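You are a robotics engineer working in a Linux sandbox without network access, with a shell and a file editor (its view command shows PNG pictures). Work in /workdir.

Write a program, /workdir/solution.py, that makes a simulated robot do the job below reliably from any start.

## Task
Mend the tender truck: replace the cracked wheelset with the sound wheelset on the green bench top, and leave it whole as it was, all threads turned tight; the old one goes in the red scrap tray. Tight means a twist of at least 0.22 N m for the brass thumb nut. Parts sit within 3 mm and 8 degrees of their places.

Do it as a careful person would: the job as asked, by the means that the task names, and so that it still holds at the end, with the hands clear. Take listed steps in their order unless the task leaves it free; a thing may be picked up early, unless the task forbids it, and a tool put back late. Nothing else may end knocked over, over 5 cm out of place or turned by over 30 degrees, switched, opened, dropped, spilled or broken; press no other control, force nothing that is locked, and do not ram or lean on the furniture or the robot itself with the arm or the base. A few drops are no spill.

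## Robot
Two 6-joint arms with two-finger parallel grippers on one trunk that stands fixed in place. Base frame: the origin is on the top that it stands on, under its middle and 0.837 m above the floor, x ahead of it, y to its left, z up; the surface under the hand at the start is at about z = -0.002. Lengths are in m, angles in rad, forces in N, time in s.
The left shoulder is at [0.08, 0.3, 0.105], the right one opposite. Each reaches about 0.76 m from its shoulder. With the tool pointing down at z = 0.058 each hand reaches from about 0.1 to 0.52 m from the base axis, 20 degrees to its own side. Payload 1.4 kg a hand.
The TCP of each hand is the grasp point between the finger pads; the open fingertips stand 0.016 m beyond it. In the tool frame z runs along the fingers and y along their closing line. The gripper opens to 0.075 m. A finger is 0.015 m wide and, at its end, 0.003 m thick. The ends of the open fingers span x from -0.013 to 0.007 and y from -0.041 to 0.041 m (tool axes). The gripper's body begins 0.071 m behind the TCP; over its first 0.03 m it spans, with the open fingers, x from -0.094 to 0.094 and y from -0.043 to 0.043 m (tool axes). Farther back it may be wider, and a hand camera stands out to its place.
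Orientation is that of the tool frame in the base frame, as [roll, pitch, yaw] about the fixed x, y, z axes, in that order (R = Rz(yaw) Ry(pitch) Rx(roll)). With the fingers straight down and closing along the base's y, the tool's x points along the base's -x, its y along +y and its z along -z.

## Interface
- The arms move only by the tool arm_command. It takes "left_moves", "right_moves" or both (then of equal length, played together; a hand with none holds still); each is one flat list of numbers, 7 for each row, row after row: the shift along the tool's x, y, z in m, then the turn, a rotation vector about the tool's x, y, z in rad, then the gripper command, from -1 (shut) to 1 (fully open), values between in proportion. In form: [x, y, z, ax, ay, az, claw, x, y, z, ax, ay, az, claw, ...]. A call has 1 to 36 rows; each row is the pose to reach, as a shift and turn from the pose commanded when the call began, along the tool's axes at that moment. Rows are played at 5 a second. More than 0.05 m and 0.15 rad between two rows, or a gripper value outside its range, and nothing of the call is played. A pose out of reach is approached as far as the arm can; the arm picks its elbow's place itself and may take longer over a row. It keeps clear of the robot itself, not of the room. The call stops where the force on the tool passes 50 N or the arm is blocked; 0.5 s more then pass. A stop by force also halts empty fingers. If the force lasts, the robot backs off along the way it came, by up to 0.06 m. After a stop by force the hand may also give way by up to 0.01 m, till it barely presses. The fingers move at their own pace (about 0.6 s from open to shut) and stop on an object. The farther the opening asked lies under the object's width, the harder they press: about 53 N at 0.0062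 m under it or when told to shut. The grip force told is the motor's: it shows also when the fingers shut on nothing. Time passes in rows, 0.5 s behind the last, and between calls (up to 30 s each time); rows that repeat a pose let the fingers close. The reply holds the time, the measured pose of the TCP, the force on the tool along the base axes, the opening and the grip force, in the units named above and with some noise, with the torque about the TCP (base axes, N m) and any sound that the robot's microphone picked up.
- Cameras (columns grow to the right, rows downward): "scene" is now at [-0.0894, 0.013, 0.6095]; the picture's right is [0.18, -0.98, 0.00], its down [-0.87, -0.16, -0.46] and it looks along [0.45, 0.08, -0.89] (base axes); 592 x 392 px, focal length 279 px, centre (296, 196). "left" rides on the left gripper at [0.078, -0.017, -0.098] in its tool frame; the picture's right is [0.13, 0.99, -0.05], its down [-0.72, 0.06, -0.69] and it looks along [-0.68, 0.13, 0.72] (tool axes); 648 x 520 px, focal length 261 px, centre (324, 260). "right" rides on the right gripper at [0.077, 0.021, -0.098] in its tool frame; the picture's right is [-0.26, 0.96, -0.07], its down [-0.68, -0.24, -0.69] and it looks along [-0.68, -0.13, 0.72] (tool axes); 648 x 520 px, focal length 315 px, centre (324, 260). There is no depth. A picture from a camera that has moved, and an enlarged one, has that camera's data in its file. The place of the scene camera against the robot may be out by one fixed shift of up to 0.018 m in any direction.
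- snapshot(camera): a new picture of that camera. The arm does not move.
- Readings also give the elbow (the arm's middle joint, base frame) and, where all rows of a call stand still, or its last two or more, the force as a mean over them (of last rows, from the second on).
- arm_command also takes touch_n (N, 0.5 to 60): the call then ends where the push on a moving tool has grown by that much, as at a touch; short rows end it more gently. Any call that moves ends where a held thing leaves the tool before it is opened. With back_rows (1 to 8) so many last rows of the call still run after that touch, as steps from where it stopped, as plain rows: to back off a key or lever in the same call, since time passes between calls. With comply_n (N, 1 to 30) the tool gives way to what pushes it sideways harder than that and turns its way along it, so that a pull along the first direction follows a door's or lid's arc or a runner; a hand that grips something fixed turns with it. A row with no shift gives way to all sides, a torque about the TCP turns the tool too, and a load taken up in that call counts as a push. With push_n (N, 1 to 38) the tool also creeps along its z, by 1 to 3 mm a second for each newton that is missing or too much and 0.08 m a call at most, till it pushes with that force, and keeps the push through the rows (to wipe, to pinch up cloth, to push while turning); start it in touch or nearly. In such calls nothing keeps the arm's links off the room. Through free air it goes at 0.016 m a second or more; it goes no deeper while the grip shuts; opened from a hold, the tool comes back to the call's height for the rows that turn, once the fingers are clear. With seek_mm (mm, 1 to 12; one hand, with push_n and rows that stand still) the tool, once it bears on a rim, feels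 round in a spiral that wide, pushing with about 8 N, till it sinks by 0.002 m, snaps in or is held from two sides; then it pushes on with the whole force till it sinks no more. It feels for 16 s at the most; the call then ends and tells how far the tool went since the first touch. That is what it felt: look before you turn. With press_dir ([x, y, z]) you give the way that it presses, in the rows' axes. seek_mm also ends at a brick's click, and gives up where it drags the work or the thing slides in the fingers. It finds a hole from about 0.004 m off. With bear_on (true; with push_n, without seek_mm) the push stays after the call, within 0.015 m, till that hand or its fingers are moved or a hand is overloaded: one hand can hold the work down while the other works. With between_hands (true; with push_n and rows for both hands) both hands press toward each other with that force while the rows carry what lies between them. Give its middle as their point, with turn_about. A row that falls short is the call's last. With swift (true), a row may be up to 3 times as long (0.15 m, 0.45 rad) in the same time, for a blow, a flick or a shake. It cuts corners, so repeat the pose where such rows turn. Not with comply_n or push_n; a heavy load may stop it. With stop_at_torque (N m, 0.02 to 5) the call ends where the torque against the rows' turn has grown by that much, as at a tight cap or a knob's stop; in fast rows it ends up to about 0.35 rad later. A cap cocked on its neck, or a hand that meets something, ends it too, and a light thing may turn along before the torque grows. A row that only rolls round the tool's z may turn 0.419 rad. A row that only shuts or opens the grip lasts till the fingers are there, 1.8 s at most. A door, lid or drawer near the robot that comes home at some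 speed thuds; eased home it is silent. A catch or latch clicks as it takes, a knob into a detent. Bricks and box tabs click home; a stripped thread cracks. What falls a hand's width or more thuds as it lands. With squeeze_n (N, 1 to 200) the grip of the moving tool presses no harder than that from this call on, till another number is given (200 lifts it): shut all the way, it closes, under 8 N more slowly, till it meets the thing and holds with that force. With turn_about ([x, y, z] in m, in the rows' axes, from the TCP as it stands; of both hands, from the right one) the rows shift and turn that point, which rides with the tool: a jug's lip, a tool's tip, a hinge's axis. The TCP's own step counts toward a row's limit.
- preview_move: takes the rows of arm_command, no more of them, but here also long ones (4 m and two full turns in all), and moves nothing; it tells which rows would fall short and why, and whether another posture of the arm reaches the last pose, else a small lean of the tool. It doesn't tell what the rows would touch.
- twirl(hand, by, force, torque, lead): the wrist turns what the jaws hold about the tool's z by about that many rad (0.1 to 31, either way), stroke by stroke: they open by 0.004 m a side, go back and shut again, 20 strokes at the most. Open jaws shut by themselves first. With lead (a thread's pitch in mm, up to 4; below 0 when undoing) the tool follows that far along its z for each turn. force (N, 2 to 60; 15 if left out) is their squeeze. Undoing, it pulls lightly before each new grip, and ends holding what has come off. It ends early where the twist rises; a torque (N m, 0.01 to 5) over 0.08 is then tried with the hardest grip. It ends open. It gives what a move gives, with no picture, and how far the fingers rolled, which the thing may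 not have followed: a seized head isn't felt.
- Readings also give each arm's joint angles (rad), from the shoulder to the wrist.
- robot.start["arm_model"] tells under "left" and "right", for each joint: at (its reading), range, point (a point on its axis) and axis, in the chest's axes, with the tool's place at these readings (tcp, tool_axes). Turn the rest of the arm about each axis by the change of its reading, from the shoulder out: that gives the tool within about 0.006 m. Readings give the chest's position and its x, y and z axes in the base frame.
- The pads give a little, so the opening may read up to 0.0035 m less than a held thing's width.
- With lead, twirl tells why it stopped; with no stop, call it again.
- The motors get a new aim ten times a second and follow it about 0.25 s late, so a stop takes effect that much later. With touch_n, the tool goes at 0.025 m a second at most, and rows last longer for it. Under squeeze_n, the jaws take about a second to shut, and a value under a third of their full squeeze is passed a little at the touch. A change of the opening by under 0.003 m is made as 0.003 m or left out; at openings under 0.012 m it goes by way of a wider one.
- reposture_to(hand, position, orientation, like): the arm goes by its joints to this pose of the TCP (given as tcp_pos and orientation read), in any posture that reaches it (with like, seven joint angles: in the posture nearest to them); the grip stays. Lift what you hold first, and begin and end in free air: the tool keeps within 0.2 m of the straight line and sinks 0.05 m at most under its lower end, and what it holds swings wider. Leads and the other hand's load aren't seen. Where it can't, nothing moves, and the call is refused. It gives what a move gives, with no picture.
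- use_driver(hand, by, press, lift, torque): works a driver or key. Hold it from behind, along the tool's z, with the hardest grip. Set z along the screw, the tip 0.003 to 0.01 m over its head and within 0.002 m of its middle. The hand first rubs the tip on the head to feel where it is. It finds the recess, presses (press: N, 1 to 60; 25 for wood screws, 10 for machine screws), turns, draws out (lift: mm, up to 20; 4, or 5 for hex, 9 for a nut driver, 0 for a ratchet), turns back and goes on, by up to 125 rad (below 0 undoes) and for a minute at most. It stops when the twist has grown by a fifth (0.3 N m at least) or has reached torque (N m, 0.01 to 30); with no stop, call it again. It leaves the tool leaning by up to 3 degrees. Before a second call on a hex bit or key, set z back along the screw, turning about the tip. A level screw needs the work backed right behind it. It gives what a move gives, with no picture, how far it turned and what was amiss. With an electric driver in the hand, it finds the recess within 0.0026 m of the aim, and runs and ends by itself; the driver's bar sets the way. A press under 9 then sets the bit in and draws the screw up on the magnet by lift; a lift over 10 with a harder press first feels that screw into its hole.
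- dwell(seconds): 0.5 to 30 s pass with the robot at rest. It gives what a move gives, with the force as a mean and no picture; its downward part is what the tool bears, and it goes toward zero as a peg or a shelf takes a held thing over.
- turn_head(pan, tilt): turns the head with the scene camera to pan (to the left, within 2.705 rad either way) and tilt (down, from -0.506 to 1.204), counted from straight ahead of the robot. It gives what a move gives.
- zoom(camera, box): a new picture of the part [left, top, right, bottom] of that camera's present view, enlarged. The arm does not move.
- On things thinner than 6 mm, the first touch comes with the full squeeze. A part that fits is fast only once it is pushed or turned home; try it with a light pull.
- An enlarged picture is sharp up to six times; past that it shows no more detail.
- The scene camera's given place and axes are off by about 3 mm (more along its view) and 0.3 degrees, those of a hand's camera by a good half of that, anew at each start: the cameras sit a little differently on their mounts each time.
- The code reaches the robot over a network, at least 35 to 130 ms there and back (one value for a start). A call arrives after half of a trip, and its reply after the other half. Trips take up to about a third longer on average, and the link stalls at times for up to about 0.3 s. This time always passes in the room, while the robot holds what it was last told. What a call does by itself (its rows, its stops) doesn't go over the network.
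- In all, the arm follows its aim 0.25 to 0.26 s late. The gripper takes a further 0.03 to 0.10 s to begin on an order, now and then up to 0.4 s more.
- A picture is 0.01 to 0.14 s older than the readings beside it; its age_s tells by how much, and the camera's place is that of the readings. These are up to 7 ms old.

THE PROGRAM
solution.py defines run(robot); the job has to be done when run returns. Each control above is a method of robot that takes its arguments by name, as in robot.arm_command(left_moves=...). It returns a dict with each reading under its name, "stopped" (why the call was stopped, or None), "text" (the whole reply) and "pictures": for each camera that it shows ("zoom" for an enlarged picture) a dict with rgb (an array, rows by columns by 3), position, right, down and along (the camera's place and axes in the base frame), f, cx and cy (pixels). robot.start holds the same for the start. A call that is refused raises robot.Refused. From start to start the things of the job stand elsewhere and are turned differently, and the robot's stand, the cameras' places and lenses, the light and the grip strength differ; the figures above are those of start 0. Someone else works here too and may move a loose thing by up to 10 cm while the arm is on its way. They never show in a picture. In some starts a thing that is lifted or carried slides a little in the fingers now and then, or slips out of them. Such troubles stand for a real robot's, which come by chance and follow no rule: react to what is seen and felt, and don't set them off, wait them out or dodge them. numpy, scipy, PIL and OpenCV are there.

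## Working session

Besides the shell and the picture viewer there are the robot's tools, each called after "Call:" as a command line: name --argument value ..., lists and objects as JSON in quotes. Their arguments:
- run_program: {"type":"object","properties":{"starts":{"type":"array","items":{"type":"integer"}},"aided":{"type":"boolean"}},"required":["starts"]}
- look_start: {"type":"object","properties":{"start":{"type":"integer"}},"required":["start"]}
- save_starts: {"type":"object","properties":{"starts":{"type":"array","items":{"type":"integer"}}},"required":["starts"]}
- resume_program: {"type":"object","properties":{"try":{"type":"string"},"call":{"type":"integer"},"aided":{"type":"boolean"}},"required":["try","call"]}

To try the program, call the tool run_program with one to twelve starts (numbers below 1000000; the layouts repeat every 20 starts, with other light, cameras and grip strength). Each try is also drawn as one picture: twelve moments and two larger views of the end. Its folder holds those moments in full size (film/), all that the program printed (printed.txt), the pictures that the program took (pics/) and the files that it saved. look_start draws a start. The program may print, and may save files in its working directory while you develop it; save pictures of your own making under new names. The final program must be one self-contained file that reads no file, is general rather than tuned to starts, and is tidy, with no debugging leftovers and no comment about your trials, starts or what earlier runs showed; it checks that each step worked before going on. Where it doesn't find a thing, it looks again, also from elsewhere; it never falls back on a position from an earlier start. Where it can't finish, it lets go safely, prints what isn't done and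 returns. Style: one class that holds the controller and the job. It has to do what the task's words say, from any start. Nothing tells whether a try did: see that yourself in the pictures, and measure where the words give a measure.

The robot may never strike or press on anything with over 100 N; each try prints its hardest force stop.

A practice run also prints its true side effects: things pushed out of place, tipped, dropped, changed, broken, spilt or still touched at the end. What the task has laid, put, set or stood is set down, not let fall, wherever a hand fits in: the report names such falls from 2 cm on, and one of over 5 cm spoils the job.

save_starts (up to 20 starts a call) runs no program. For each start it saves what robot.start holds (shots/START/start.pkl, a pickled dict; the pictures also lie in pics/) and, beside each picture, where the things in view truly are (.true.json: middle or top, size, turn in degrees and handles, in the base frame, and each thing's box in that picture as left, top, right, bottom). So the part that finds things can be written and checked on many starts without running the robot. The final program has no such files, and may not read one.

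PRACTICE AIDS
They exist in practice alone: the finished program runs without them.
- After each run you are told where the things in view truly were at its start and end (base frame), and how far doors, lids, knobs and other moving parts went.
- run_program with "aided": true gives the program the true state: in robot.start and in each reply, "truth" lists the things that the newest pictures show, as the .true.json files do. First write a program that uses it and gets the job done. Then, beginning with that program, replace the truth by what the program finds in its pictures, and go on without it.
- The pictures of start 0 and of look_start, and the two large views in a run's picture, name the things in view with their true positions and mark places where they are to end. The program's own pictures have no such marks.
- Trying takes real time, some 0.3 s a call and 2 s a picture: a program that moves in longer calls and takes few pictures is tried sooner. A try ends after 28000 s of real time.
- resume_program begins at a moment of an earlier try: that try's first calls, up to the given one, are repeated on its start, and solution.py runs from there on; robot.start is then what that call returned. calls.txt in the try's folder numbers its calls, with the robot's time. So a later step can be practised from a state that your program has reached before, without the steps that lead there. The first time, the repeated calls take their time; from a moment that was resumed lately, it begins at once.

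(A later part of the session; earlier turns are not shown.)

```bash
cd /workdir/dev && cat build.py && cat p1_geom.py p1_shapes.py p1_more.py
```

```text
import sys,os
os.chdir('/workdir/dev')
r=lambda f:open(f).read() if os.path.exists(f) else ''
s=r('p1_geom.py').replace('#SHAPES\n',r('p1_shapes.py'))+r('p1_more.py')+r('p2_vision.py')+r('p2_find.py')+r('p3_motion.py')+r('p4_job.py')+r('p5_nut.py')
open('sol.py','w').write(s)
for f in sys.argv[1:]: s+='\n\n'+r(f)
open('../solution.py','w').write(s)
"""Mend the tender truck: swap its cracked wheelset for the sound one.

The parts are tracked by fitting edge models to the cameras' pictures. One Kalman filter holds
their poses, their common size, and the errors of the arms' readings and of the camera mounts.
"""
from contextlib import suppress
from itertools import product
from operator import itemgetter
from types import SimpleNamespace

import cv2
import numpy as np
from scipy.spatial import ConvexHull, cKDTree
from scipy.spatial.transform import Rotation

MM = 1e-3
DEG = np.pi / 180
UP = np.array([0.0, 0.0, 1.0])
HANDS = ("left", "right")
SIDES = (-1, 1)
FINGERTIP = 0.016
DEAD_BANDS = np.array([3.5, 8, -12, 11, 5, 5]) * 1e-3
STROKE = 2.4
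JAW_ROOM = 0.014
LOW_THINGS = 0.036
TILTS = (0, 8, 16, 24, 36, -8, -16, -24, -36)
CELL = 0.0025
BENCH_GRID = np.stack(np.meshgrid(np.arange(0, 0.699, CELL), np.arange(-0.6, 0.6, CELL), 0,
                                  indexing="ij"), axis=-1)[:, :, 0]


# ---------------------------------------------------------------- poses (4 x 4 matrices)

def pose(shift=(0, 0, 0), turn=(0, 0, 0)):
    """The pose with this origin and this rotation vector or matrix."""
    result = np.eye(4)
    result[:3, :3] = turn if np.ndim(turn) == 2 else cv2.Rodrigues(np.array(turn, float))[0]
    result[:3, 3] = shift
    return result


def inverse(frame):
    return pose(-frame[:3, :3].T @ frame[:3, 3], frame[:3, :3].T)


def carry(frame, points):
    return np.asarray(points) @ frame[:3, :3].T + frame[:3, 3]


def turn_of(frame):
    return Rotation.from_matrix(frame[:3, :3]).as_rotvec()


def angle_between(first, second):
    return np.linalg.norm(turn_of(first @ inverse(second)))


def doubt(shift, turn):
    """Six standard deviations, from millimetres and degrees (one for all axes, or three)."""
    return np.r_[np.ones(3) * shift * MM, np.ones(3) * turn * DEG] + 1e-6


def raised(frame, height):
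    return pose(height * UP) @ frame


def backed(tool, distance):
    return tool @ pose(-distance * UP)


def between(start, end, share):
    turn = pose(turn=share * turn_of(end @ inverse(start))) @ start
    return pose(start[:3, 3] + share * (end - start)[:3, 3], turn[:3, :3])


def grip_pose(tips, heading, tilt=0.0):
    """The tool pose with the fingertips at a point, facing a heading and tilted forward."""
    return backed(pose(tips, heading * UP) @ pose(turn=(0, np.pi - tilt, 0)), FINGERTIP)


def heading_of(frame, axis=0):
    return np.arctan2(frame[1, axis], frame[0, axis])


def unit(vectors):
    return vectors / np.maximum(np.linalg.norm(vectors, axis=-1, keepdims=True), 1e-12)


# ---------------------------------------------------------------- shapes (convex solids, in mm)

def solid(corners=None, edges=(), drum=None):
    """A convex solid: its bounding planes, its edge samples and, if round, its axis and radius."""
    planes = [] if corners is None else [np.unique(ConvexHull(corners).equations.round(6), axis=0)]
    return SimpleNamespace(planes=planes, edges=np.vstack([np.zeros((0, 6)), *edges]),
                           drums=[drum] if drum else [])


def union(*solids):
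    return SimpleNamespace(planes=[p for s in solids for p in s.planes],
                           edges=np.vstack([s.edges for s in solids]),
                           drums=[d for s in solids for d in s.drums])


def line(start, end):
    """Samples of a straight edge: each row is a point and the step to the next one."""
    start, end = np.asarray(start, float), np.asarray(end, float)
    count = 1 + int(np.linalg.norm(end - start) / np.pi)
    step = (end - start) / count
    points = start + np.outer(np.arange(count) + 0.5, step)
    return np.hstack([points, np.tile(step, (count, 1))])


def spokes(axis, radius, count):
    first = unit(np.cross(axis, [0.6, 0.7, 0.3]))
    second = np.cross(unit(axis), first)
    angle = np.arange(count)[:, None] * 2 * np.pi / count
    return radius * (np.cos(angle) * first + np.sin(angle) * second)


def circle(middle, radius, axis=UP):
    rim = spokes(axis, radius, max(14, int(2 * radius)))
    return np.hstack([rim + middle, np.cross(unit(axis), rim) * 2 * np.pi / len(rim)])


def loop(corners):
    return [line(a, b) for a, b in zip(corners, np.roll(corners, 1, 0))]


def prism(polygon, axis, low, high):
    below, above = (np.insert(np.array(polygon, float), axis, level, 1) for level in (low, high))
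    return solid(np.vstack([below, above]), [*loop(below), *loop(above), *map(line, below, above)])


def box(x0, x1, y0, y1, z0, z1):
    return prism([(x0, y0), (x1, y0), (x1, y1), (x0, y1)], 2, z0, z1)


def cylinder(start, end, radius):
    start, end = np.asarray(start, float), np.asarray(end, float)
    rim = spokes(end - start, radius, 20)
    return solid(np.vstack([start + rim, end + rim]),
                 [circle(middle, radius, end - start) for middle in (start, end)],
                 (start, end, radius))


def bare(shape):
    """The shape without its edges: it only hides what lies behind it."""
    return SimpleNamespace(planes=shape.planes, edges=shape.edges[:0], drums=[])


def slab(x0, x1, y0, y1, z0, z1):
    """A box of which only the top face stands out."""
    top = loop([(x0, y0, z1), (x1, y0, z1), (x1, y1, z1), (x0, y1, z1)])
    return union(bare(box(x0, x1, y0, y1, z0, z1)), solid(edges=top))


def peg(x, radius, tip_radius, height):
    return union(cylinder((x, 0, 0), (x, 0, height - 1.8), radius),
                 solid(edges=[circle((x, 0, height), tip_radius)]))


def edges_seen_from(shape, eye):
    """The sharp edges of a shape and the outlines of its round solids."""
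    edges = [shape.edges]
    for start, end, radius in shape.drums:
        axis = unit(end - start)
        out = eye - start - axis * ((eye - start) @ axis)
        cosine = radius / max(np.linalg.norm(out), 1e-9)
        if cosine < 1:
            for side in (-1, 1):
                spoke = cosine * unit(out) + side * np.sqrt(1 - cosine**2) * np.cross(axis, unit(out))
                edges.append(line(start + radius * spoke, end + radius * spoke))
    return np.vstack(edges)


def hidden_by(shape, points, eye, margin):
    """Which points the shape, grown by the margin, hides from the eye."""
    hidden = np.zeros(len(points), bool)
    for planes in shape.planes:
        depth = points @ planes[:, :3].T + planes[:, 3] - margin
        rate = (eye - points) @ planes[:, :3].T
        crossing = -depth / np.where(np.abs(rate) < 1e-9, 1e-9, rate)
        enter = np.where(rate <= -1e-9, crossing, 0).max(1).clip(0)
        hidden |= enter < np.where(rate > -1e-9, crossing, 1).min(1).clip(None, 1)
    return hidden


#SHAPES

# ---------------------------------------------------------------- pictures

def camera_pose(picture):
    axes = np.c_[picture["right"], picture["down"], picture["along"]]
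    return pose(picture["position"], Rotation.from_matrix(axes).as_matrix())


def project(picture, points):
    """Pixel indices of points that are given in the camera's axes."""
    centre = np.array([picture["cx"], picture["cy"]]) - 0.5
    return centre + picture["f"] * points[..., :2] / np.maximum(points[..., 2:], 1e-3)


def rays_through(picture, pixels):
    """The points, one metre ahead in the camera's axes, that these pixels show."""
    return np.insert((pixels - project(picture, UP)) / picture["f"], 2, 1, axis=-1)


def edge_peaks(image, pixels, normals, reach):
    """Offsets and strengths of the colour steps along each normal."""
    offsets = np.arange(-reach - 2, reach + 3)
    grid = pixels[:, None] + offsets[:, None] * normals[:, None]
    along = (normals[:, ::-1] * [-1, 1])[:, None]
    profile = sum(cv2.remap(image, (grid + k * along).astype(np.float32), None, cv2.INTER_CUBIC,
                            borderMode=cv2.BORDER_REPLICATE) for k in (-1.2, 0, 1.2)) / 3
    slope = np.linalg.norm(profile[:, 2:] - profile[:, :-2], axis=2) / 2
    before, here, after = slope[:, :-2], slope[:, 1:-1], slope[:, 2:]
    peak = (here > before) & (here >= after)
    peak &= here > 0.35 * cv2.dilate(slope, np.ones((1, 7), np.uint8))[:, 1:-1]
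    fraction = 0.5 * (after - before) / np.maximum(2 * here - before - after, 1e-6)
    return offsets[2:-2] + np.where(peak, fraction, 0), peak * here


def nearest_edges(image, pixels, normals, tolerance):
    """For each sample: the offset of its edge, the trust in it, and whether it is a close hit."""
    offsets, slopes = edge_peaks(image, pixels, normals, int(3 * tolerance + 1))
    trust = np.clip((slopes - 3) / 12, 0, 1) / (1 + (offsets / tolerance) ** 2) ** 2
    hit = np.clip((slopes - 2.5) / 4, 0, 1) * np.exp(-0.5 * (offsets / 0.9) ** 2)
    best = np.arange(len(pixels)), trust.argmax(1)
    return offsets[best], trust[best], hit.max(1)


def unrivalled(pixels, normals, lengths, offsets):
    """Which of the found steps lie nearer to their own sample than to a parallel edge."""
    found = pixels + offsets[:, None] * normals
    rivals = cKDTree(pixels).query(found, k=list(range(1, min(6, len(pixels)) + 1)))[1]
    apart = found[:, None] - pixels[rivals]
    across = np.abs((apart * normals[rivals]).sum(2))
    beside = np.linalg.norm(apart, axis=2) < 0.6 * lengths[rivals] + across
    parallel = np.abs((normals[:, None] * normals[rivals]).sum(2)) > 0.9
    return ~(beside & parallel & (across < np.abs(offsets)[:, None] - 0.3)).any(1)


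def edge_maps(image, mask=True):
    """For each of eight directions, how far each pixel is from an edge that faces that way."""
    smooth = cv2.GaussianBlur(image, (0, 0), 0.8)
    gx, gy = (cv2.Sobel(smooth, cv2.CV_32F, *order) for order in ((1, 0), (0, 1)))
    edges = cv2.Canny(gx.astype(np.int16), gy.astype(np.int16), 22, 48, L2gradient=True) > 0
    facing = np.arctan2(2 * (gx * gy).sum(2), (gx * gx - gy * gy).sum(2))
    maps = []
    for k in range(8):
        alike = edges & mask & (np.cos(facing - k * np.pi / 4) > np.cos(40 * DEG))
        maps.append(cv2.distanceTransform((~alike).astype(np.uint8), cv2.DIST_L2, 3))
    return np.minimum(maps, 200)


def edge_support(maps, pixels, normals, weights, spread):
    """How well each of many placings of the same samples lies on edges."""
    direction = np.round(np.arctan2(normals[:, 1], normals[:, 0]) * 8 / np.pi).astype(int) % 8
    height, width = maps.shape[1:]
    column, row = np.moveaxis(np.int32(pixels + 0.5), -1, 0)
    inside = (column >= 0) & (column < width) & (row >= 0) & (row < height)
    distances = maps.take((direction * height + row) * width + column, mode="clip")
    return np.where(inside, np.exp(-0.5 * (distances / spread) ** 2), 0.25) @ weights / weights.sum()
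# The kit's proportions; its true size is measured. The origin of the truck is the
# foot of the stud, with x along the truck. A wheelset's axle lies along its y.
KEEPER_LENGTH, KEEPER_WIDTH, KEEPER_THICKNESS = 140, 46, 9
NUT_HEIGHT, NUT_WIDTH = 15, 26
STUD_HEIGHT, DOWEL_HEIGHT = 19.4, 6.6
PITCH = 1
AXLE_X, AXLE_Z = 54, -5.4
FLANGE_RADIUS, WHEEL_INSIDE, WHEEL_OUTSIDE = 24.8, 28.9, 42
JIG_DEPTH = 55.5
WHEELSETS = ("cracked", "sound", "spare")
ASSEMBLY = ("truck", "nut", "keeper", "cracked", "sound")

WHEELSET = union(
    cylinder((0, -WHEEL_INSIDE, 0), (0, WHEEL_INSIDE, 0), 3),
    *[cylinder((0, side * inner, 0), (0, side * outer, 0), radius) for side in SIDES
      for inner, outer, radius in ((WHEEL_INSIDE, 31.9, FLANGE_RADIUS), (31.9, WHEEL_OUTSIDE, 22),
                                   (WHEEL_OUTSIDE, 43.9, 4.9))])
SHAPES = {
    "jig": union(
        box(-114.7, 114.7, -49.8, 49.8, 0, 7.3),
        *[box(end * 88.7, end * 99.7, -25.7, 25.7, 7.3, 19.1) for end in SIDES],
        *[box(end * 70.2, end * 87.8, side * 25.7, side * 36.7, 7.3, 17.1)
          for end in SIDES for side in SIDES]),
    "truck": union(
        box(-88, 88, -25, 25, -48.2, -40),
        slab(-26, 26, -17, 17, -40, 0),
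        *[slab(-48.8, 48.8, side * 17, side * 25, -9, 0) for side in SIDES],
        *[slab(end * 59.2, end * 71, side * 17, side * 25, -9, 0) for end in SIDES for side in SIDES],
        *[bare(prism([(-87, -40), (87, -40), (75, -9), (-75, -9)], 1, side * 17, side * 25))
          for side in SIDES],
        *[solid(edges=loop([(-20, y, -32), (20, y, -32), (20, y, -10), (-20, y, -10)]))
          for y in (-25, 25)],
        peg(0, 3, 2, STUD_HEIGHT), peg(-20, 2.5, 1.4, DOWEL_HEIGHT), peg(20, 2.5, 1.4, DOWEL_HEIGHT)),
    "keeper": union(
        box(-KEEPER_LENGTH / 2, KEEPER_LENGTH / 2, -KEEPER_WIDTH / 2, KEEPER_WIDTH / 2, 0, KEEPER_THICKNESS),
        solid(edges=[circle((x, 0, z), radius) for z in (0, KEEPER_THICKNESS)
                     for x, radius in ((-20, 2.75), (0, 3.3), (20, 2.75))])),
    "nut": union(cylinder((0, 0, 3), (0, 0, NUT_HEIGHT), NUT_WIDTH / 2),
                 solid(edges=[circle((0, 0, z), 2.9) for z in (0, NUT_HEIGHT)])),
    **dict.fromkeys(WHEELSETS, WHEELSET),
}

# The robot's own parts: the plates that its arms stand on, and its grippers.
PLATES = solid(edges=[line((xa, side * ya, 0), (xb, side * yb, 0)) for side in SIDES
                      for xa, ya, xb, yb in ((102.5, 190, 102.5, 260), (17, 408.6, 70, 408.6),
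                                             (16, 190, 16, 408), (17, 189.3, 102, 189.3))])


def gripper_shape(gap):
    """The gripper in the tool frame; its edges are the fingers' outline in the hand's camera."""
    tip = [(6, 0, 16), (-6, 0, 16), (6, 3, 16), (-6, 3, 16),
           (7, 0, -15), (-30, 0, -15), (7, 8, -15), (-30, 8, -15)]
    shank = [*tip[4:], (7, 0, -55), (7, 25, -55), (-60, 0, -55), (-60, 20, -55)]
    slide = [(x, y, z) for x in (-92, 7) for y in (0, 25) for z in (-55, -78)]
    outline = [((5, 0, 15.5), (-4, 0, 15.5)), ((-9.3, 0, 12), (-32.9, 0, -20)),
               ((6.5, 3.1, 10), (6.5, 7.5, -14)), ((6.5, 9.5, -18), (6.5, 22.8, -50))]
    out = np.array([0, gap / MM / 2, 0])
    fingers = []
    for side in SIDES:
        fingers += [solid((piece + out) * [1, side, 1]) for piece in (tip, shank, slide)]
        fingers.append(solid(edges=[line(*(ends + out) * [1, side, 1]) for ends in outline]))
    reach = max(45, out[1] + 26)
    return union(*fingers, bare(box(-92, 2, -reach, reach, -100, -69)))


def gripper_underside(gap):
    """Points of the fingers' slides and of the camera that come near to what lies below."""
    slides = [(x, y, -55) for x in np.linspace(-94, 7, 9) for y in np.linspace(-1, 1, 9) * (gap / MM / 2 + 26)]
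    camera = [(x, y, -80) for x in (60, 80, 105) for y in (-40, -20, 0, 20, 40)]
    return np.array(slides + camera) * MM


def finger_points(gap):
    """Points of the fingers' tips, with the room that they sweep in closing, and of their backs."""
    tips = [(x, y, z) for x, z in ((6, 16), (0, 16), (-6, 16), (-12, 8)) for y in (-4, 3)]
    backs = [(x, 7 + 17 * k, -55 * k) for k in np.linspace(0, 1, 7) for x in (9, -21 - 43 * k)]
    return np.array([(x, side * (gap / MM / 2 + y), z) for x, y, z in tips + backs for side in SIDES]) * MM


def holds(points, turn=(0, 0, 0), step=180):
    """Places on a part for the fingertips; the fingers come down their z and close along their y."""
    return [pose(point, np.multiply(turn, DEG)) @ pose(turn=heading * DEG * UP)
            for point in points for heading in range(0, 360, step)]


# For each part: its holds, its widths along its axes there, the turns with which it fits its seat,
# how far it has to go straight up from there, the room it takes up, and how surely it is laid down.
WHEELSET_HANDLING = SimpleNamespace(
    holds=[*holds([(0, -35.5, 11), (0, 35.5, 11)]),
           *holds([(0, -26, 0)], (90, 0, 0), 30), *holds([(0, 26, 0)], (-90, 0, 0), 30)],
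    widths=(2 * FLANGE_RADIUS, 13, 2 * FLANGE_RADIUS), turns=(0, 180), lift=12,
    spine=[(0, -32, 0), (0, 32, 0)], play=doubt((2, 2, 2.5), (1, 0, 3)))
HANDLING = {
    "nut": SimpleNamespace(
        holds=[*holds([(0, 0, 3.5)], step=30), *holds([(0, 0, 12)], (180, 0, 0), 30),
               *holds([(-5, 0, 9)], (0, 90, 0))],
        widths=(NUT_WIDTH, NUT_WIDTH, NUT_HEIGHT), turns=range(0, 360, 30), lift=7,
        spine=[(0, 0, 0)], play=doubt((2, 2, 0.5), (0.3, 0.3, 0))),
    "keeper": SimpleNamespace(
        holds=[hold for x in (0, -20, 20, -40, 40) for hold in (
            *holds([(x, 0, 2)]), *holds([(x, -9, 4.5)], (90, 0, 0)), *holds([(x, 9, 4.5)], (-90, 0, 0)))],
        widths=(KEEPER_LENGTH, KEEPER_WIDTH, KEEPER_THICKNESS), turns=[0], lift=22,
        spine=[(-52, 0, 0), (0, 0, 0), (52, 0, 0)], play=doubt((2, 2, 0.5), (0.3, 0.3, 2))),
    **dict.fromkeys(WHEELSETS, WHEELSET_HANDLING),
}

# How far a part may be off between two looks: in the fingers, where it was found, or in its seat.
HELD_PLAY, FOUND_PLAY = doubt(1, 1.5), doubt((3, 3, 4), 3)
SEAT_PLAY = {"truck": doubt((0.5, 0.7, 0.3), (0.4, 0.1, 0.3)),
             "nut": doubt((0.2, 0.2, 0.7), (0.3, 0.3, 0)), "keeper": doubt(0.2, (0.1, 0.1, 0.5)),
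             **dict.fromkeys(WHEELSETS, doubt((0.3, 2, 0.3), (0.3, 0, 0.6)))}


def zoom_box(picture, middle, width):
    """The pixel box of this width in metres round a point in the camera's axes, if it is smaller."""
    whole = np.array(picture["rgb"].shape[1::-1])
    share = max(picture["f"] * width / max(middle[2], 0.01) / whole[0], 1 / 6)
    if share > 0.9:
        return None
    corner = np.clip(project(picture, middle) - share * whole / 2, 0, (1 - share) * whole)
    return [int(value) for value in (*corner, *(corner + share * whole))]


def colour_masks(rgb):
    """Which pixels are of the green bench, of something red, and of wood or brass."""
    red, green, blue = np.moveaxis(cv2.GaussianBlur(rgb.astype(np.float32), (0, 0), 0.8) + 4, 2, 0)
    scarlet = (red > 1.8 * green) & (blue > 0.65 * green) & (red > 1.5 * blue)
    return SimpleNamespace(green=(green > 1.08 * red) & (green > 0.97 * blue), red=scarlet,
                           warm=(red > 0.97 * green) & (red > 1.1 * blue))


def room_within(mask):
    """How far each cell of the bench grid is from the mask's border, specks aside."""
    mask = cv2.morphologyEx(np.uint8(mask), cv2.MORPH_CLOSE, np.ones((5, 5), np.uint8))
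    return CELL * cv2.distanceTransform(mask, cv2.DIST_L2, 3)


def grid_cells(points):
    """The indices of these points in the bench grid."""
    cells = np.round((points - BENCH_GRID[0, 0])[..., :2] / CELL).astype(int)
    return tuple(np.moveaxis(cells.clip(0, np.array(BENCH_GRID.shape[:2]) - 1), -1, 0))


def disc(radius):
    return cv2.getStructuringElement(cv2.MORPH_ELLIPSE, (1 + 2 * round(radius / CELL),) * 2)


def grown(mask, radius):
    return cv2.dilate(np.uint8(mask), disc(radius)) > 0


def density(mask, radius):
    """The share of the mask within this radius of each cell of the bench grid."""
    return cv2.filter2D(np.float32(mask), -1, np.float32(disc(radius)) / disc(radius).sum())


def stoutness(pixels):
    """One for an outline that tells a part's shape, and less for a mere strip."""
    long, short = np.linalg.svd(pixels - pixels.mean(0), compute_uv=False)
    return min(1, 4 * short / long)


def matrix_root(cov):
    values, vectors = np.linalg.eigh(cov)
    return vectors * np.sqrt(values.clip(0))


# ---------------------------------------------------------------- the arms' joints

def joint_chain(model, chest):
    used = np.linalg.norm(model["axis"], axis=1) > 0.5
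    axes = Rotation.from_matrix(np.transpose(model["tool_axes"])).as_matrix()
    return SimpleNamespace(used=used, rest=np.array(model["at"])[used],
                           limits=np.array(model["range"])[used],
                           points=np.add(model["point"], chest)[used],
                           axes=unit(np.array(model["axis"])[used]),
                           tool=pose(np.add(model["tcp"], chest), axes))


def forward(chain, angles):
    """The tool's pose and the joints' points and axes at these angles."""
    frame, points, axes = pose(), [], []
    for point, axis, angle in zip(chain.points, chain.axes, angles - chain.rest):
        points.append(carry(frame, point))
        axes.append(frame[:3, :3] @ axis)
        turn = pose(turn=axis * angle)
        turn[:3, 3] = point - turn[:3, :3] @ point
        frame = frame @ turn
    return frame @ chain.tool, np.array(points), np.array(axes)


def joint_angles(chain, target, margin=0.035):
    """The angles that reach a pose this far within the joints' limits, or None."""
    angles = chain.rest.copy()
    out = target[:3, 3] - chain.points[0]
    bearing = np.arctan2(out[1], out[0])
    heading = np.arctan2(-target[0, 1], target[1, 1]) - bearing
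    angles[0] = bearing * chain.axes[0, 2]
    angles[-1] = np.arctan2(np.sin(heading), np.cos(heading)) * chain.axes[-1, 2]
    for _ in range(15):
        angles = np.clip(angles, chain.limits[:, 0] + margin, chain.limits[:, 1] - margin)
        tool, points, axes = forward(chain, angles)
        error = np.r_[target[:3, 3] - tool[:3, 3], 0.3 * turn_of(target @ inverse(tool))]
        if np.linalg.norm(error) < 0.3 * MM:
            return angles
        rates = np.hstack([np.cross(axes, tool[:3, 3] - points), 0.3 * axes])
        step = rates @ np.linalg.solve(rates.T @ rates + 1e-5 * np.eye(6), error)
        angles = angles + step * min(1, 0.5 / np.abs(step).max())
    return None


def strain(chain, targets):
    """A rough cost of these poses for an arm; infinite where they are plainly out of its reach."""
    x, y, _ = np.moveaxis(targets[..., :3, 3] - chain.points[0], -1, 0)
    reach, off_other_arm = np.hypot(x, y), np.hypot(x, y + 2 * chain.points[0, 1])
    roll = np.abs(np.angle((targets[..., 1, 1] - 1j * targets[..., 0, 1]) / (x + 1j * y)))
    cost = (roll / 1.5) ** 4 + ((reach - 0.31) / 0.15) ** 2
    return np.where((roll < 2.3) & (reach > 0.12) & (reach < 0.66) & (off_other_arm > 0.19), cost, np.inf)


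def claw_for(gap):
    return min(gap / 0.0375 - 1, 1)


def arm_shape(arm, angles):
    """The arm's links and its camera bracket in the base frame."""
    tool, joints, _ = forward(arm.chain, np.array(angles)[arm.chain.used])
    palm, root = carry(tool, [(-0.044, 0, -0.09), (-0.02, 0, -0.125)])
    lens, back = carry(tool @ arm.mount, [(0, 0, 0.005), (0, 0, -0.035)])
    links = [(joints[1], joints[2], 45), (joints[2], joints[3], 50), (joints[3], joints[4], 50),
             (joints[5], joints[3], 50), (palm, joints[5], 34), (root, back, 12), (lens, back, 20)]
    return union(*[solid(np.vstack([end / MM + spokes(b - a, radius, 8) for end in (a, b)]))
                   for a, b, radius in links])
```

```bash
cd /workdir/dev && cat p2_vision.py
```

```text
class TruckMender:
    """The controller and the job."""

    def __init__(self, robot):
        self.robot = robot
        self.reading = robot.start
        self.random = np.random.default_rng(0)
        self.frames = {}
        self.scale = 1.0
        self.cov = np.array([[0.06**2]])
        self.lenses = dict(robot.start["pictures"])
        self.gains = dict.fromkeys(self.lenses, 1)
        self.arms = {}
        self.bare_room = np.zeros(BENCH_GRID.shape[:2])
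        self.tall = self.first_sight = self.tray_size = None
        self.setbacks = 0
        self.seats = {"truck": (0, 0, JIG_DEPTH), "nut": (0, 0, KEEPER_THICKNESS), "keeper": (0, 0, 0),
                      "cracked": (AXLE_X, 0, AXLE_Z), "sound": (-AXLE_X, 0, AXLE_Z)}
        self.place("plates", pose(), None, doubt(0, 0), PLATES)
        self.place("bench", pose((0, 0, -4 * MM)), None, doubt((0, 0, 4), 0))
        for hand in HANDS:
            read = self.read_pose(hand)
            mount = inverse(read) @ camera_pose(self.lenses[hand])
            chain = joint_chain(robot.start["arm_model"][hand], robot.start["chest position"])
            self.arms[hand] = SimpleNamespace(chain=chain, mount=mount, read=read, aim=read, claw=1.0,
                                              trim=np.zeros(3))
            self.place(hand, read, None, doubt(6, 2.5))
            self.place(hand + " camera", mount, hand, doubt(1.8, 0.17))
            self.place(hand + " arm", pose(), None, doubt(0, 0))

    # ------------------------------------------------------------ the belief

    def place(self, name, frame, parent, deviation, shape=None):
        """Put a thing at a pose in its parent's frame, forgetting what was known of it."""
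        if name in self.frames:
            slot = self.frames[name].slot
        else:
            slot = slice(len(self.cov), len(self.cov) + 6)
            self.cov = np.pad(self.cov, (0, 6))
        self.frames[name] = SimpleNamespace(pose=frame, parent=parent, slot=slot,
                                            shape=SHAPES.get(name, shape))
        self.cov[slot] = self.cov[:, slot] = 0
        self.loosen(name, deviation)

    def loosen(self, name, deviation):
        slot = self.frames[name].slot
        self.cov[slot, slot] += np.diag(deviation**2)

    def seat(self, name, play=1):
        """Take a thing to be in its seat."""
        parent = "jig" if name == "truck" else "truck"
        self.place(name, pose(np.multiply(self.seats[name], MM)), parent, play * SEAT_PLAY[name])

    def unsettle(self, name, play):
        """Allow for a thing having shifted a little since it was last seen."""
        frame = self.frames[name]
        if frame.parent in ("jig", "truck"):
            self.seat(name, play)
        elif name in HANDLING:
            loose = FOUND_PLAY if frame.parent is None else HANDLING[name].play
            self.place(name, frame.pose, frame.parent, play * (HELD_PLAY if frame.parent in HANDS else loose))

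    def resting(self, name, turn):
        """The pose of a part that is turned by this matrix and has its lowest point at height zero."""
        return pose(-(SHAPES[name].edges[:, :3] @ turn[2]).min() * self.size(name) * UP, turn)

    def relative(self, name, parent):
        frame = inverse(self.world(parent)) @ self.world(name)
        return pose(frame[:3, 3] * MM / self.size(parent), frame[:3, :3])

    def size(self, name):
        """Metres for each unit of a thing's shape."""
        return MM * self.scale if name in SHAPES else MM

    def lineage(self, name):
        return [] if name is None else [name] + self.lineage(self.frames[name].parent)

    def world(self, name):
        if name is None:
            return pose()
        frame = self.frames[name]
        shift = frame.pose[:3, 3] * self.size(frame.parent) / MM
        return self.world(frame.parent) @ pose(shift, frame.pose[:3, :3])

    def spot(self, name, point=(0, 0, 0), turn=(0, 0, 0)):
        """The pose in the base frame of a place on a thing."""
        return self.world(name) @ pose(np.multiply(point, self.size(name)), turn)

    def rim_points(self, name):
        return carry(self.world(name), SHAPES[name].edges[:, :3] * self.size(name))

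    def things(self, but=None):
        """The known things of the job that no hand holds."""
        return [name for name, frame in self.frames.items()
                if name in SHAPES and name != but and frame.parent not in HANDS]

    def held(self, hand):
        return [name for name, frame in self.frames.items() if name in SHAPES and frame.parent == hand]

    def covered(self, points, but, margin):
        """Which points lie in or under a known thing that is grown by the margin."""
        under = np.zeros(len(points), bool)
        for name in self.things(but):
            local = carry(inverse(self.world(name)), [*points, points[0] + 10 * UP]) / self.size(name)
            under |= hidden_by(SHAPES[name], local[:-1], local[-1], margin)
        return under

    def belief(self):
        frames = {name: SimpleNamespace(**vars(frame)) for name, frame in self.frames.items()}
        return SimpleNamespace(frames=frames, scale=self.scale, cov=self.cov.copy())

    def adopt(self, belief, change=None):
        """Take up a belief, altered by a change of the filter's state."""
        change = np.zeros(len(belief.cov)) if change is None else change
        self.scale, self.cov = belief.scale * np.exp(change[0]), belief.cov.copy()
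        self.frames = {name: SimpleNamespace(**vars(f)) for name, f in belief.frames.items()}
        for frame in self.frames.values():
            shift, turn = change[frame.slot].reshape(2, 3)
            frame.pose = pose(frame.pose[:3, 3] + shift, (pose(turn=turn) @ frame.pose)[:3, :3])

    def read_pose(self, hand):
        turn = Rotation.from_euler("xyz", self.reading[hand + "_orientation"])
        return pose(self.reading[hand + "_tcp_pos"], turn.as_matrix())

    def follow(self, hand, read):
        """Move the believed hand along with its reading; the reading's error drifts on the way."""
        arm, frame = self.arms[hand], self.frames[hand]
        shift, turn = read[:3, 3] - arm.read[:3, 3], read @ inverse(arm.read)
        frame.pose = pose(frame.pose[:3, 3] + shift, (turn @ frame.pose)[:3, :3])
        far, angle = np.linalg.norm(shift), np.linalg.norm(turn_of(turn))
        lean = np.linalg.norm(read[:3, 2] - arm.read[:3, 2])
        play = min(1, 0.15 + 200 * far + 30 * angle)
        self.loosen(hand, doubt(0.7 * play + 20 * far + 2 * angle + 5 * lean,
                                0.2 * play + 4 * far + 0.3 * angle + 1.5 * lean))
        arm.read = read

    # ------------------------------------------------------------ seeing

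    def view(self, camera, middle=None, width=None):
        """Take a picture; with a point and a width in metres, an enlarged one of that place."""
        eye = camera + " camera"
        window = None
        if middle is not None:
            window = zoom_box(self.lenses[camera], carry(inverse(self.world(eye)), middle), width)
        if window:
            picture = self.robot.zoom(camera=camera, box=window)["pictures"]["zoom"]
        else:
            picture = self.robot.snapshot(camera=camera)["pictures"][camera]
        if camera in HANDS:
            self.follow(camera, camera_pose(picture) @ inverse(self.arms[camera].mount))
        for hand, arm in self.arms.items():
            self.frames[hand].shape = gripper_shape(self.reading[hand + "_finger_gap"])
            self.frames[hand + " arm"].shape = arm_shape(arm, self.reading[hand + "_joint angles"])
        return SimpleNamespace(camera=camera, eye=eye, picture=picture,
                               image=np.float32(picture["rgb"] * self.gains[camera]))

    def balance(self, view):
        """Take the colour cast out of a camera's pictures, by the robot's own grey parts."""
        pixels = np.argwhere(view.picture["rgb"].max(2) < 250)[::37, ::-1]
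        own = self.hidden(view, carry(self.world(view.eye), rays_through(view.picture, pixels)))
        greys = cv2.blur(view.picture["rgb"], (5, 5))[pixels[own, 1], pixels[own, 0]] + 4.0
        self.gains[view.camera] = np.median(greys.mean(1, keepdims=True) / greys, axis=0)

    def outline(self, view, names, alone=False):
        """The edge samples of these things that the view should show, with the rest or alone."""
        camera = self.world(view.eye)
        points, steps, owners = [], [], []
        for name in names:
            frame, size = self.world(name), self.size(name)
            eye = carry(inverse(frame), camera[:3, 3]) / size
            edges = edges_seen_from(self.frames[name].shape, eye) * size
            points.append(carry(frame, edges[:, :3]))
            steps.append(edges[:, 3:] @ frame[:3, :3].T)
            owners += [name] * len(edges)
        points, steps = np.vstack(points), np.vstack(steps)
        local = carry(inverse(camera), points)
        pixels = project(view.picture, local)
        tangents = project(view.picture, local + steps @ camera[:3, :3]) - pixels
        lengths = np.linalg.norm(tangents, axis=1)
        limits = np.array(view.image.shape[1::-1]) - 5
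        shown = np.flatnonzero((local[:, 2] > 0.02) & (lengths > 0.2)
                               & ((pixels > 4) & (pixels < limits)).all(1))
        owners = np.array(owners)
        shown = shown[~self.hidden(view, points[shown], owners[shown], names if alone else None)]
        return SimpleNamespace(points=points[shown], local=local[shown], pixels=pixels[shown],
                               normals=unit(tangents[shown])[:, ::-1] * [1, -1],
                               lengths=lengths[shown], weights=np.minimum(lengths[shown] / 5, 1),
                               owners=owners[shown])

    def hidden(self, view, points, owners=None, names=None):
        """Which points lie behind the known things and the robot's parts, or behind those named."""
        eye = self.world(view.eye)[:3, 3]
        hidden = np.zeros(len(points), bool)
        for name in names or self.frames:
            frame = self.frames[name]
            if frame.shape and name != view.camera + " arm":
                back, size = inverse(self.world(name)), self.size(name)
                margin = -0.2 if name in SHAPES else 1.5 if name == view.camera else 4
                rows = ~hidden & ((owners != name) | (name not in HANDS))
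                hidden[rows] = hidden_by(frame.shape, carry(back, points[rows]) / size,
                                         carry(back, eye) / size, margin)
        return hidden

    def jacobian(self, view, samples):
        """How the samples' pixels move with the filter's state: samples by 2 by state."""
        local = samples.local
        slope = np.concatenate([np.tile(np.eye(2), (len(local), 1, 1)),
                                -(local[:, :2] / local[:, 2:])[..., None]], axis=2)
        slope = slope * (view.picture["f"] / local[:, 2:, None]) @ self.world(view.eye)[:3, :3].T
        result = np.zeros((len(local), 2, len(self.cov)))
        movers = [(view.eye, slice(None), -1)]
        movers += [(name, samples.owners == name, 1) for name in set(samples.owners)]
        for mover, rows, sign in movers:
            for name in self.lineage(mover):
                frame = self.frames[name]
                axes = sign * self.world(frame.parent)[:3, :3]
                lever = (samples.points[rows] - self.world(name)[:3, 3])[:, None]
                result[rows, :, frame.slot] += np.concatenate(
                    [slope[rows] @ axes, np.cross(lever, slope[rows]) @ axes], axis=2)
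                if name in SHAPES:
                    result[rows, :, 0] = (slope[rows] * lever).sum(2)
        return result

    def search(self, view, names, cov):
        """The change of state, within this uncertainty, that best lays the things on edges."""
        samples = self.outline(view, names)
        if len(samples.points) < 12:
            return np.zeros(len(cov))
        some = self.random.permutation(len(samples.points))[:400]
        pixels, normals, weights = samples.pixels[some], samples.normals[some], samples.weights[some]
        root = matrix_root(cov)
        motion = self.jacobian(view, samples)[some] @ root
        across = np.einsum("ni,nij->nj", normals, motion)
        modes = np.linalg.svd(across, full_matrices=False)[2][:12].T
        motion, across = np.float32(motion @ modes), across @ modes
        blur = np.percentile(np.linalg.norm(across, axis=1), 95)
        if blur < 1.2:
            return np.zeros(len(cov))

        def settle(guess):
            for tolerance in np.minimum((3, 2.5, 2, 1.5, 1.2), blur):
                offsets, trust, _ = nearest_edges(view.image, pixels + motion @ guess, normals, tolerance)
                weighted = across.T * trust * weights / (2 * tolerance) ** 2
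                guess = guess + np.linalg.solve(weighted @ across + np.eye(len(guess)),
                                                weighted @ offsets - guess)
            hits = nearest_edges(view.image, pixels + motion @ guess, normals, 1)[2]
            return hits @ weights / weights.sum() - 0.003 * guess @ guess, tuple(guess)

        maps, sway = edge_maps(view.image), np.percentile(np.abs(across), 90, axis=0) + 1e-6
        leaders, step, spread = np.zeros((1, len(sway))), 1.2 * np.minimum(1, 4 * sway / blur), blur / 4
        for _ in range(2 + int(1.5 * np.log2(blur))):
            spread = max(spread, 1.3)
            guesses = self.random.choice(leaders, 1000) + step * self.random.normal(size=(1000, len(sway)))
            guesses = np.vstack([leaders, guesses])
            placings = np.float32(pixels) + np.tensordot(np.float32(guesses), motion, (1, 2))
            scores = edge_support(maps, placings, normals, weights, spread) - 0.002 * (guesses**2).sum(1)
            leaders = []
            while len(leaders) < 12 and np.isfinite(scores.max()):
                leaders.append(guesses[scores.argmax()])
                scores[np.linalg.norm((guesses - leaders[-1]) * sway, axis=1) < 2.5 * spread] = -np.inf
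            step, spread = np.minimum(1.2 * spread / sway, 0.5), 0.75 * spread
        return root @ modes @ max(map(settle, [np.zeros(len(sway)), *leaders[:8]]))[1]

    def fit(self, views, names):
        """Update the belief from these views; tell for each thing what share of its edges is hit."""
        prior = self.belief()
        root, cov = matrix_root(prior.cov), prior.cov
        change = np.zeros(len(cov))
        for count, newest in enumerate(views, 1):
            for width in (1, 0.4):
                change = change + self.search(newest, names, width**2 * cov)
                self.adopt(prior, change)
            for tolerance in (2, 1.4, 1, 0.8):
                self.adopt(prior, change)
                information, pull, tally = np.eye(len(cov)), np.zeros(len(cov)), []
                for view in views[:count]:
                    samples = self.outline(view, names)
                    if len(samples.points) < 6:
                        continue
                    offsets, trust, hits = nearest_edges(view.image, samples.pixels, samples.normals, tolerance)
                    trust *= unrivalled(samples.pixels, samples.normals, samples.lengths, offsets)
                    across = np.einsum("ni,nij->nj", samples.normals, self.jacobian(view, samples))
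                    weighted = (across @ root).T * trust * samples.weights / (1.6 * tolerance) ** 2
                    information += weighted @ across @ root
                    pull += weighted @ (offsets + across @ change)
                    tally.append((samples, hits))
                change = root @ np.linalg.solve(information, pull)
            cov = root @ np.linalg.solve(information, root.T)
            self.adopt(prior, change)
        self.cov = cov
        return {name: sum((s.weights * hits) @ (s.owners == name) for s, hits in tally)
                / max(sum(s.weights @ (s.owners == name) for s, _ in tally), 10) for name in names}
```

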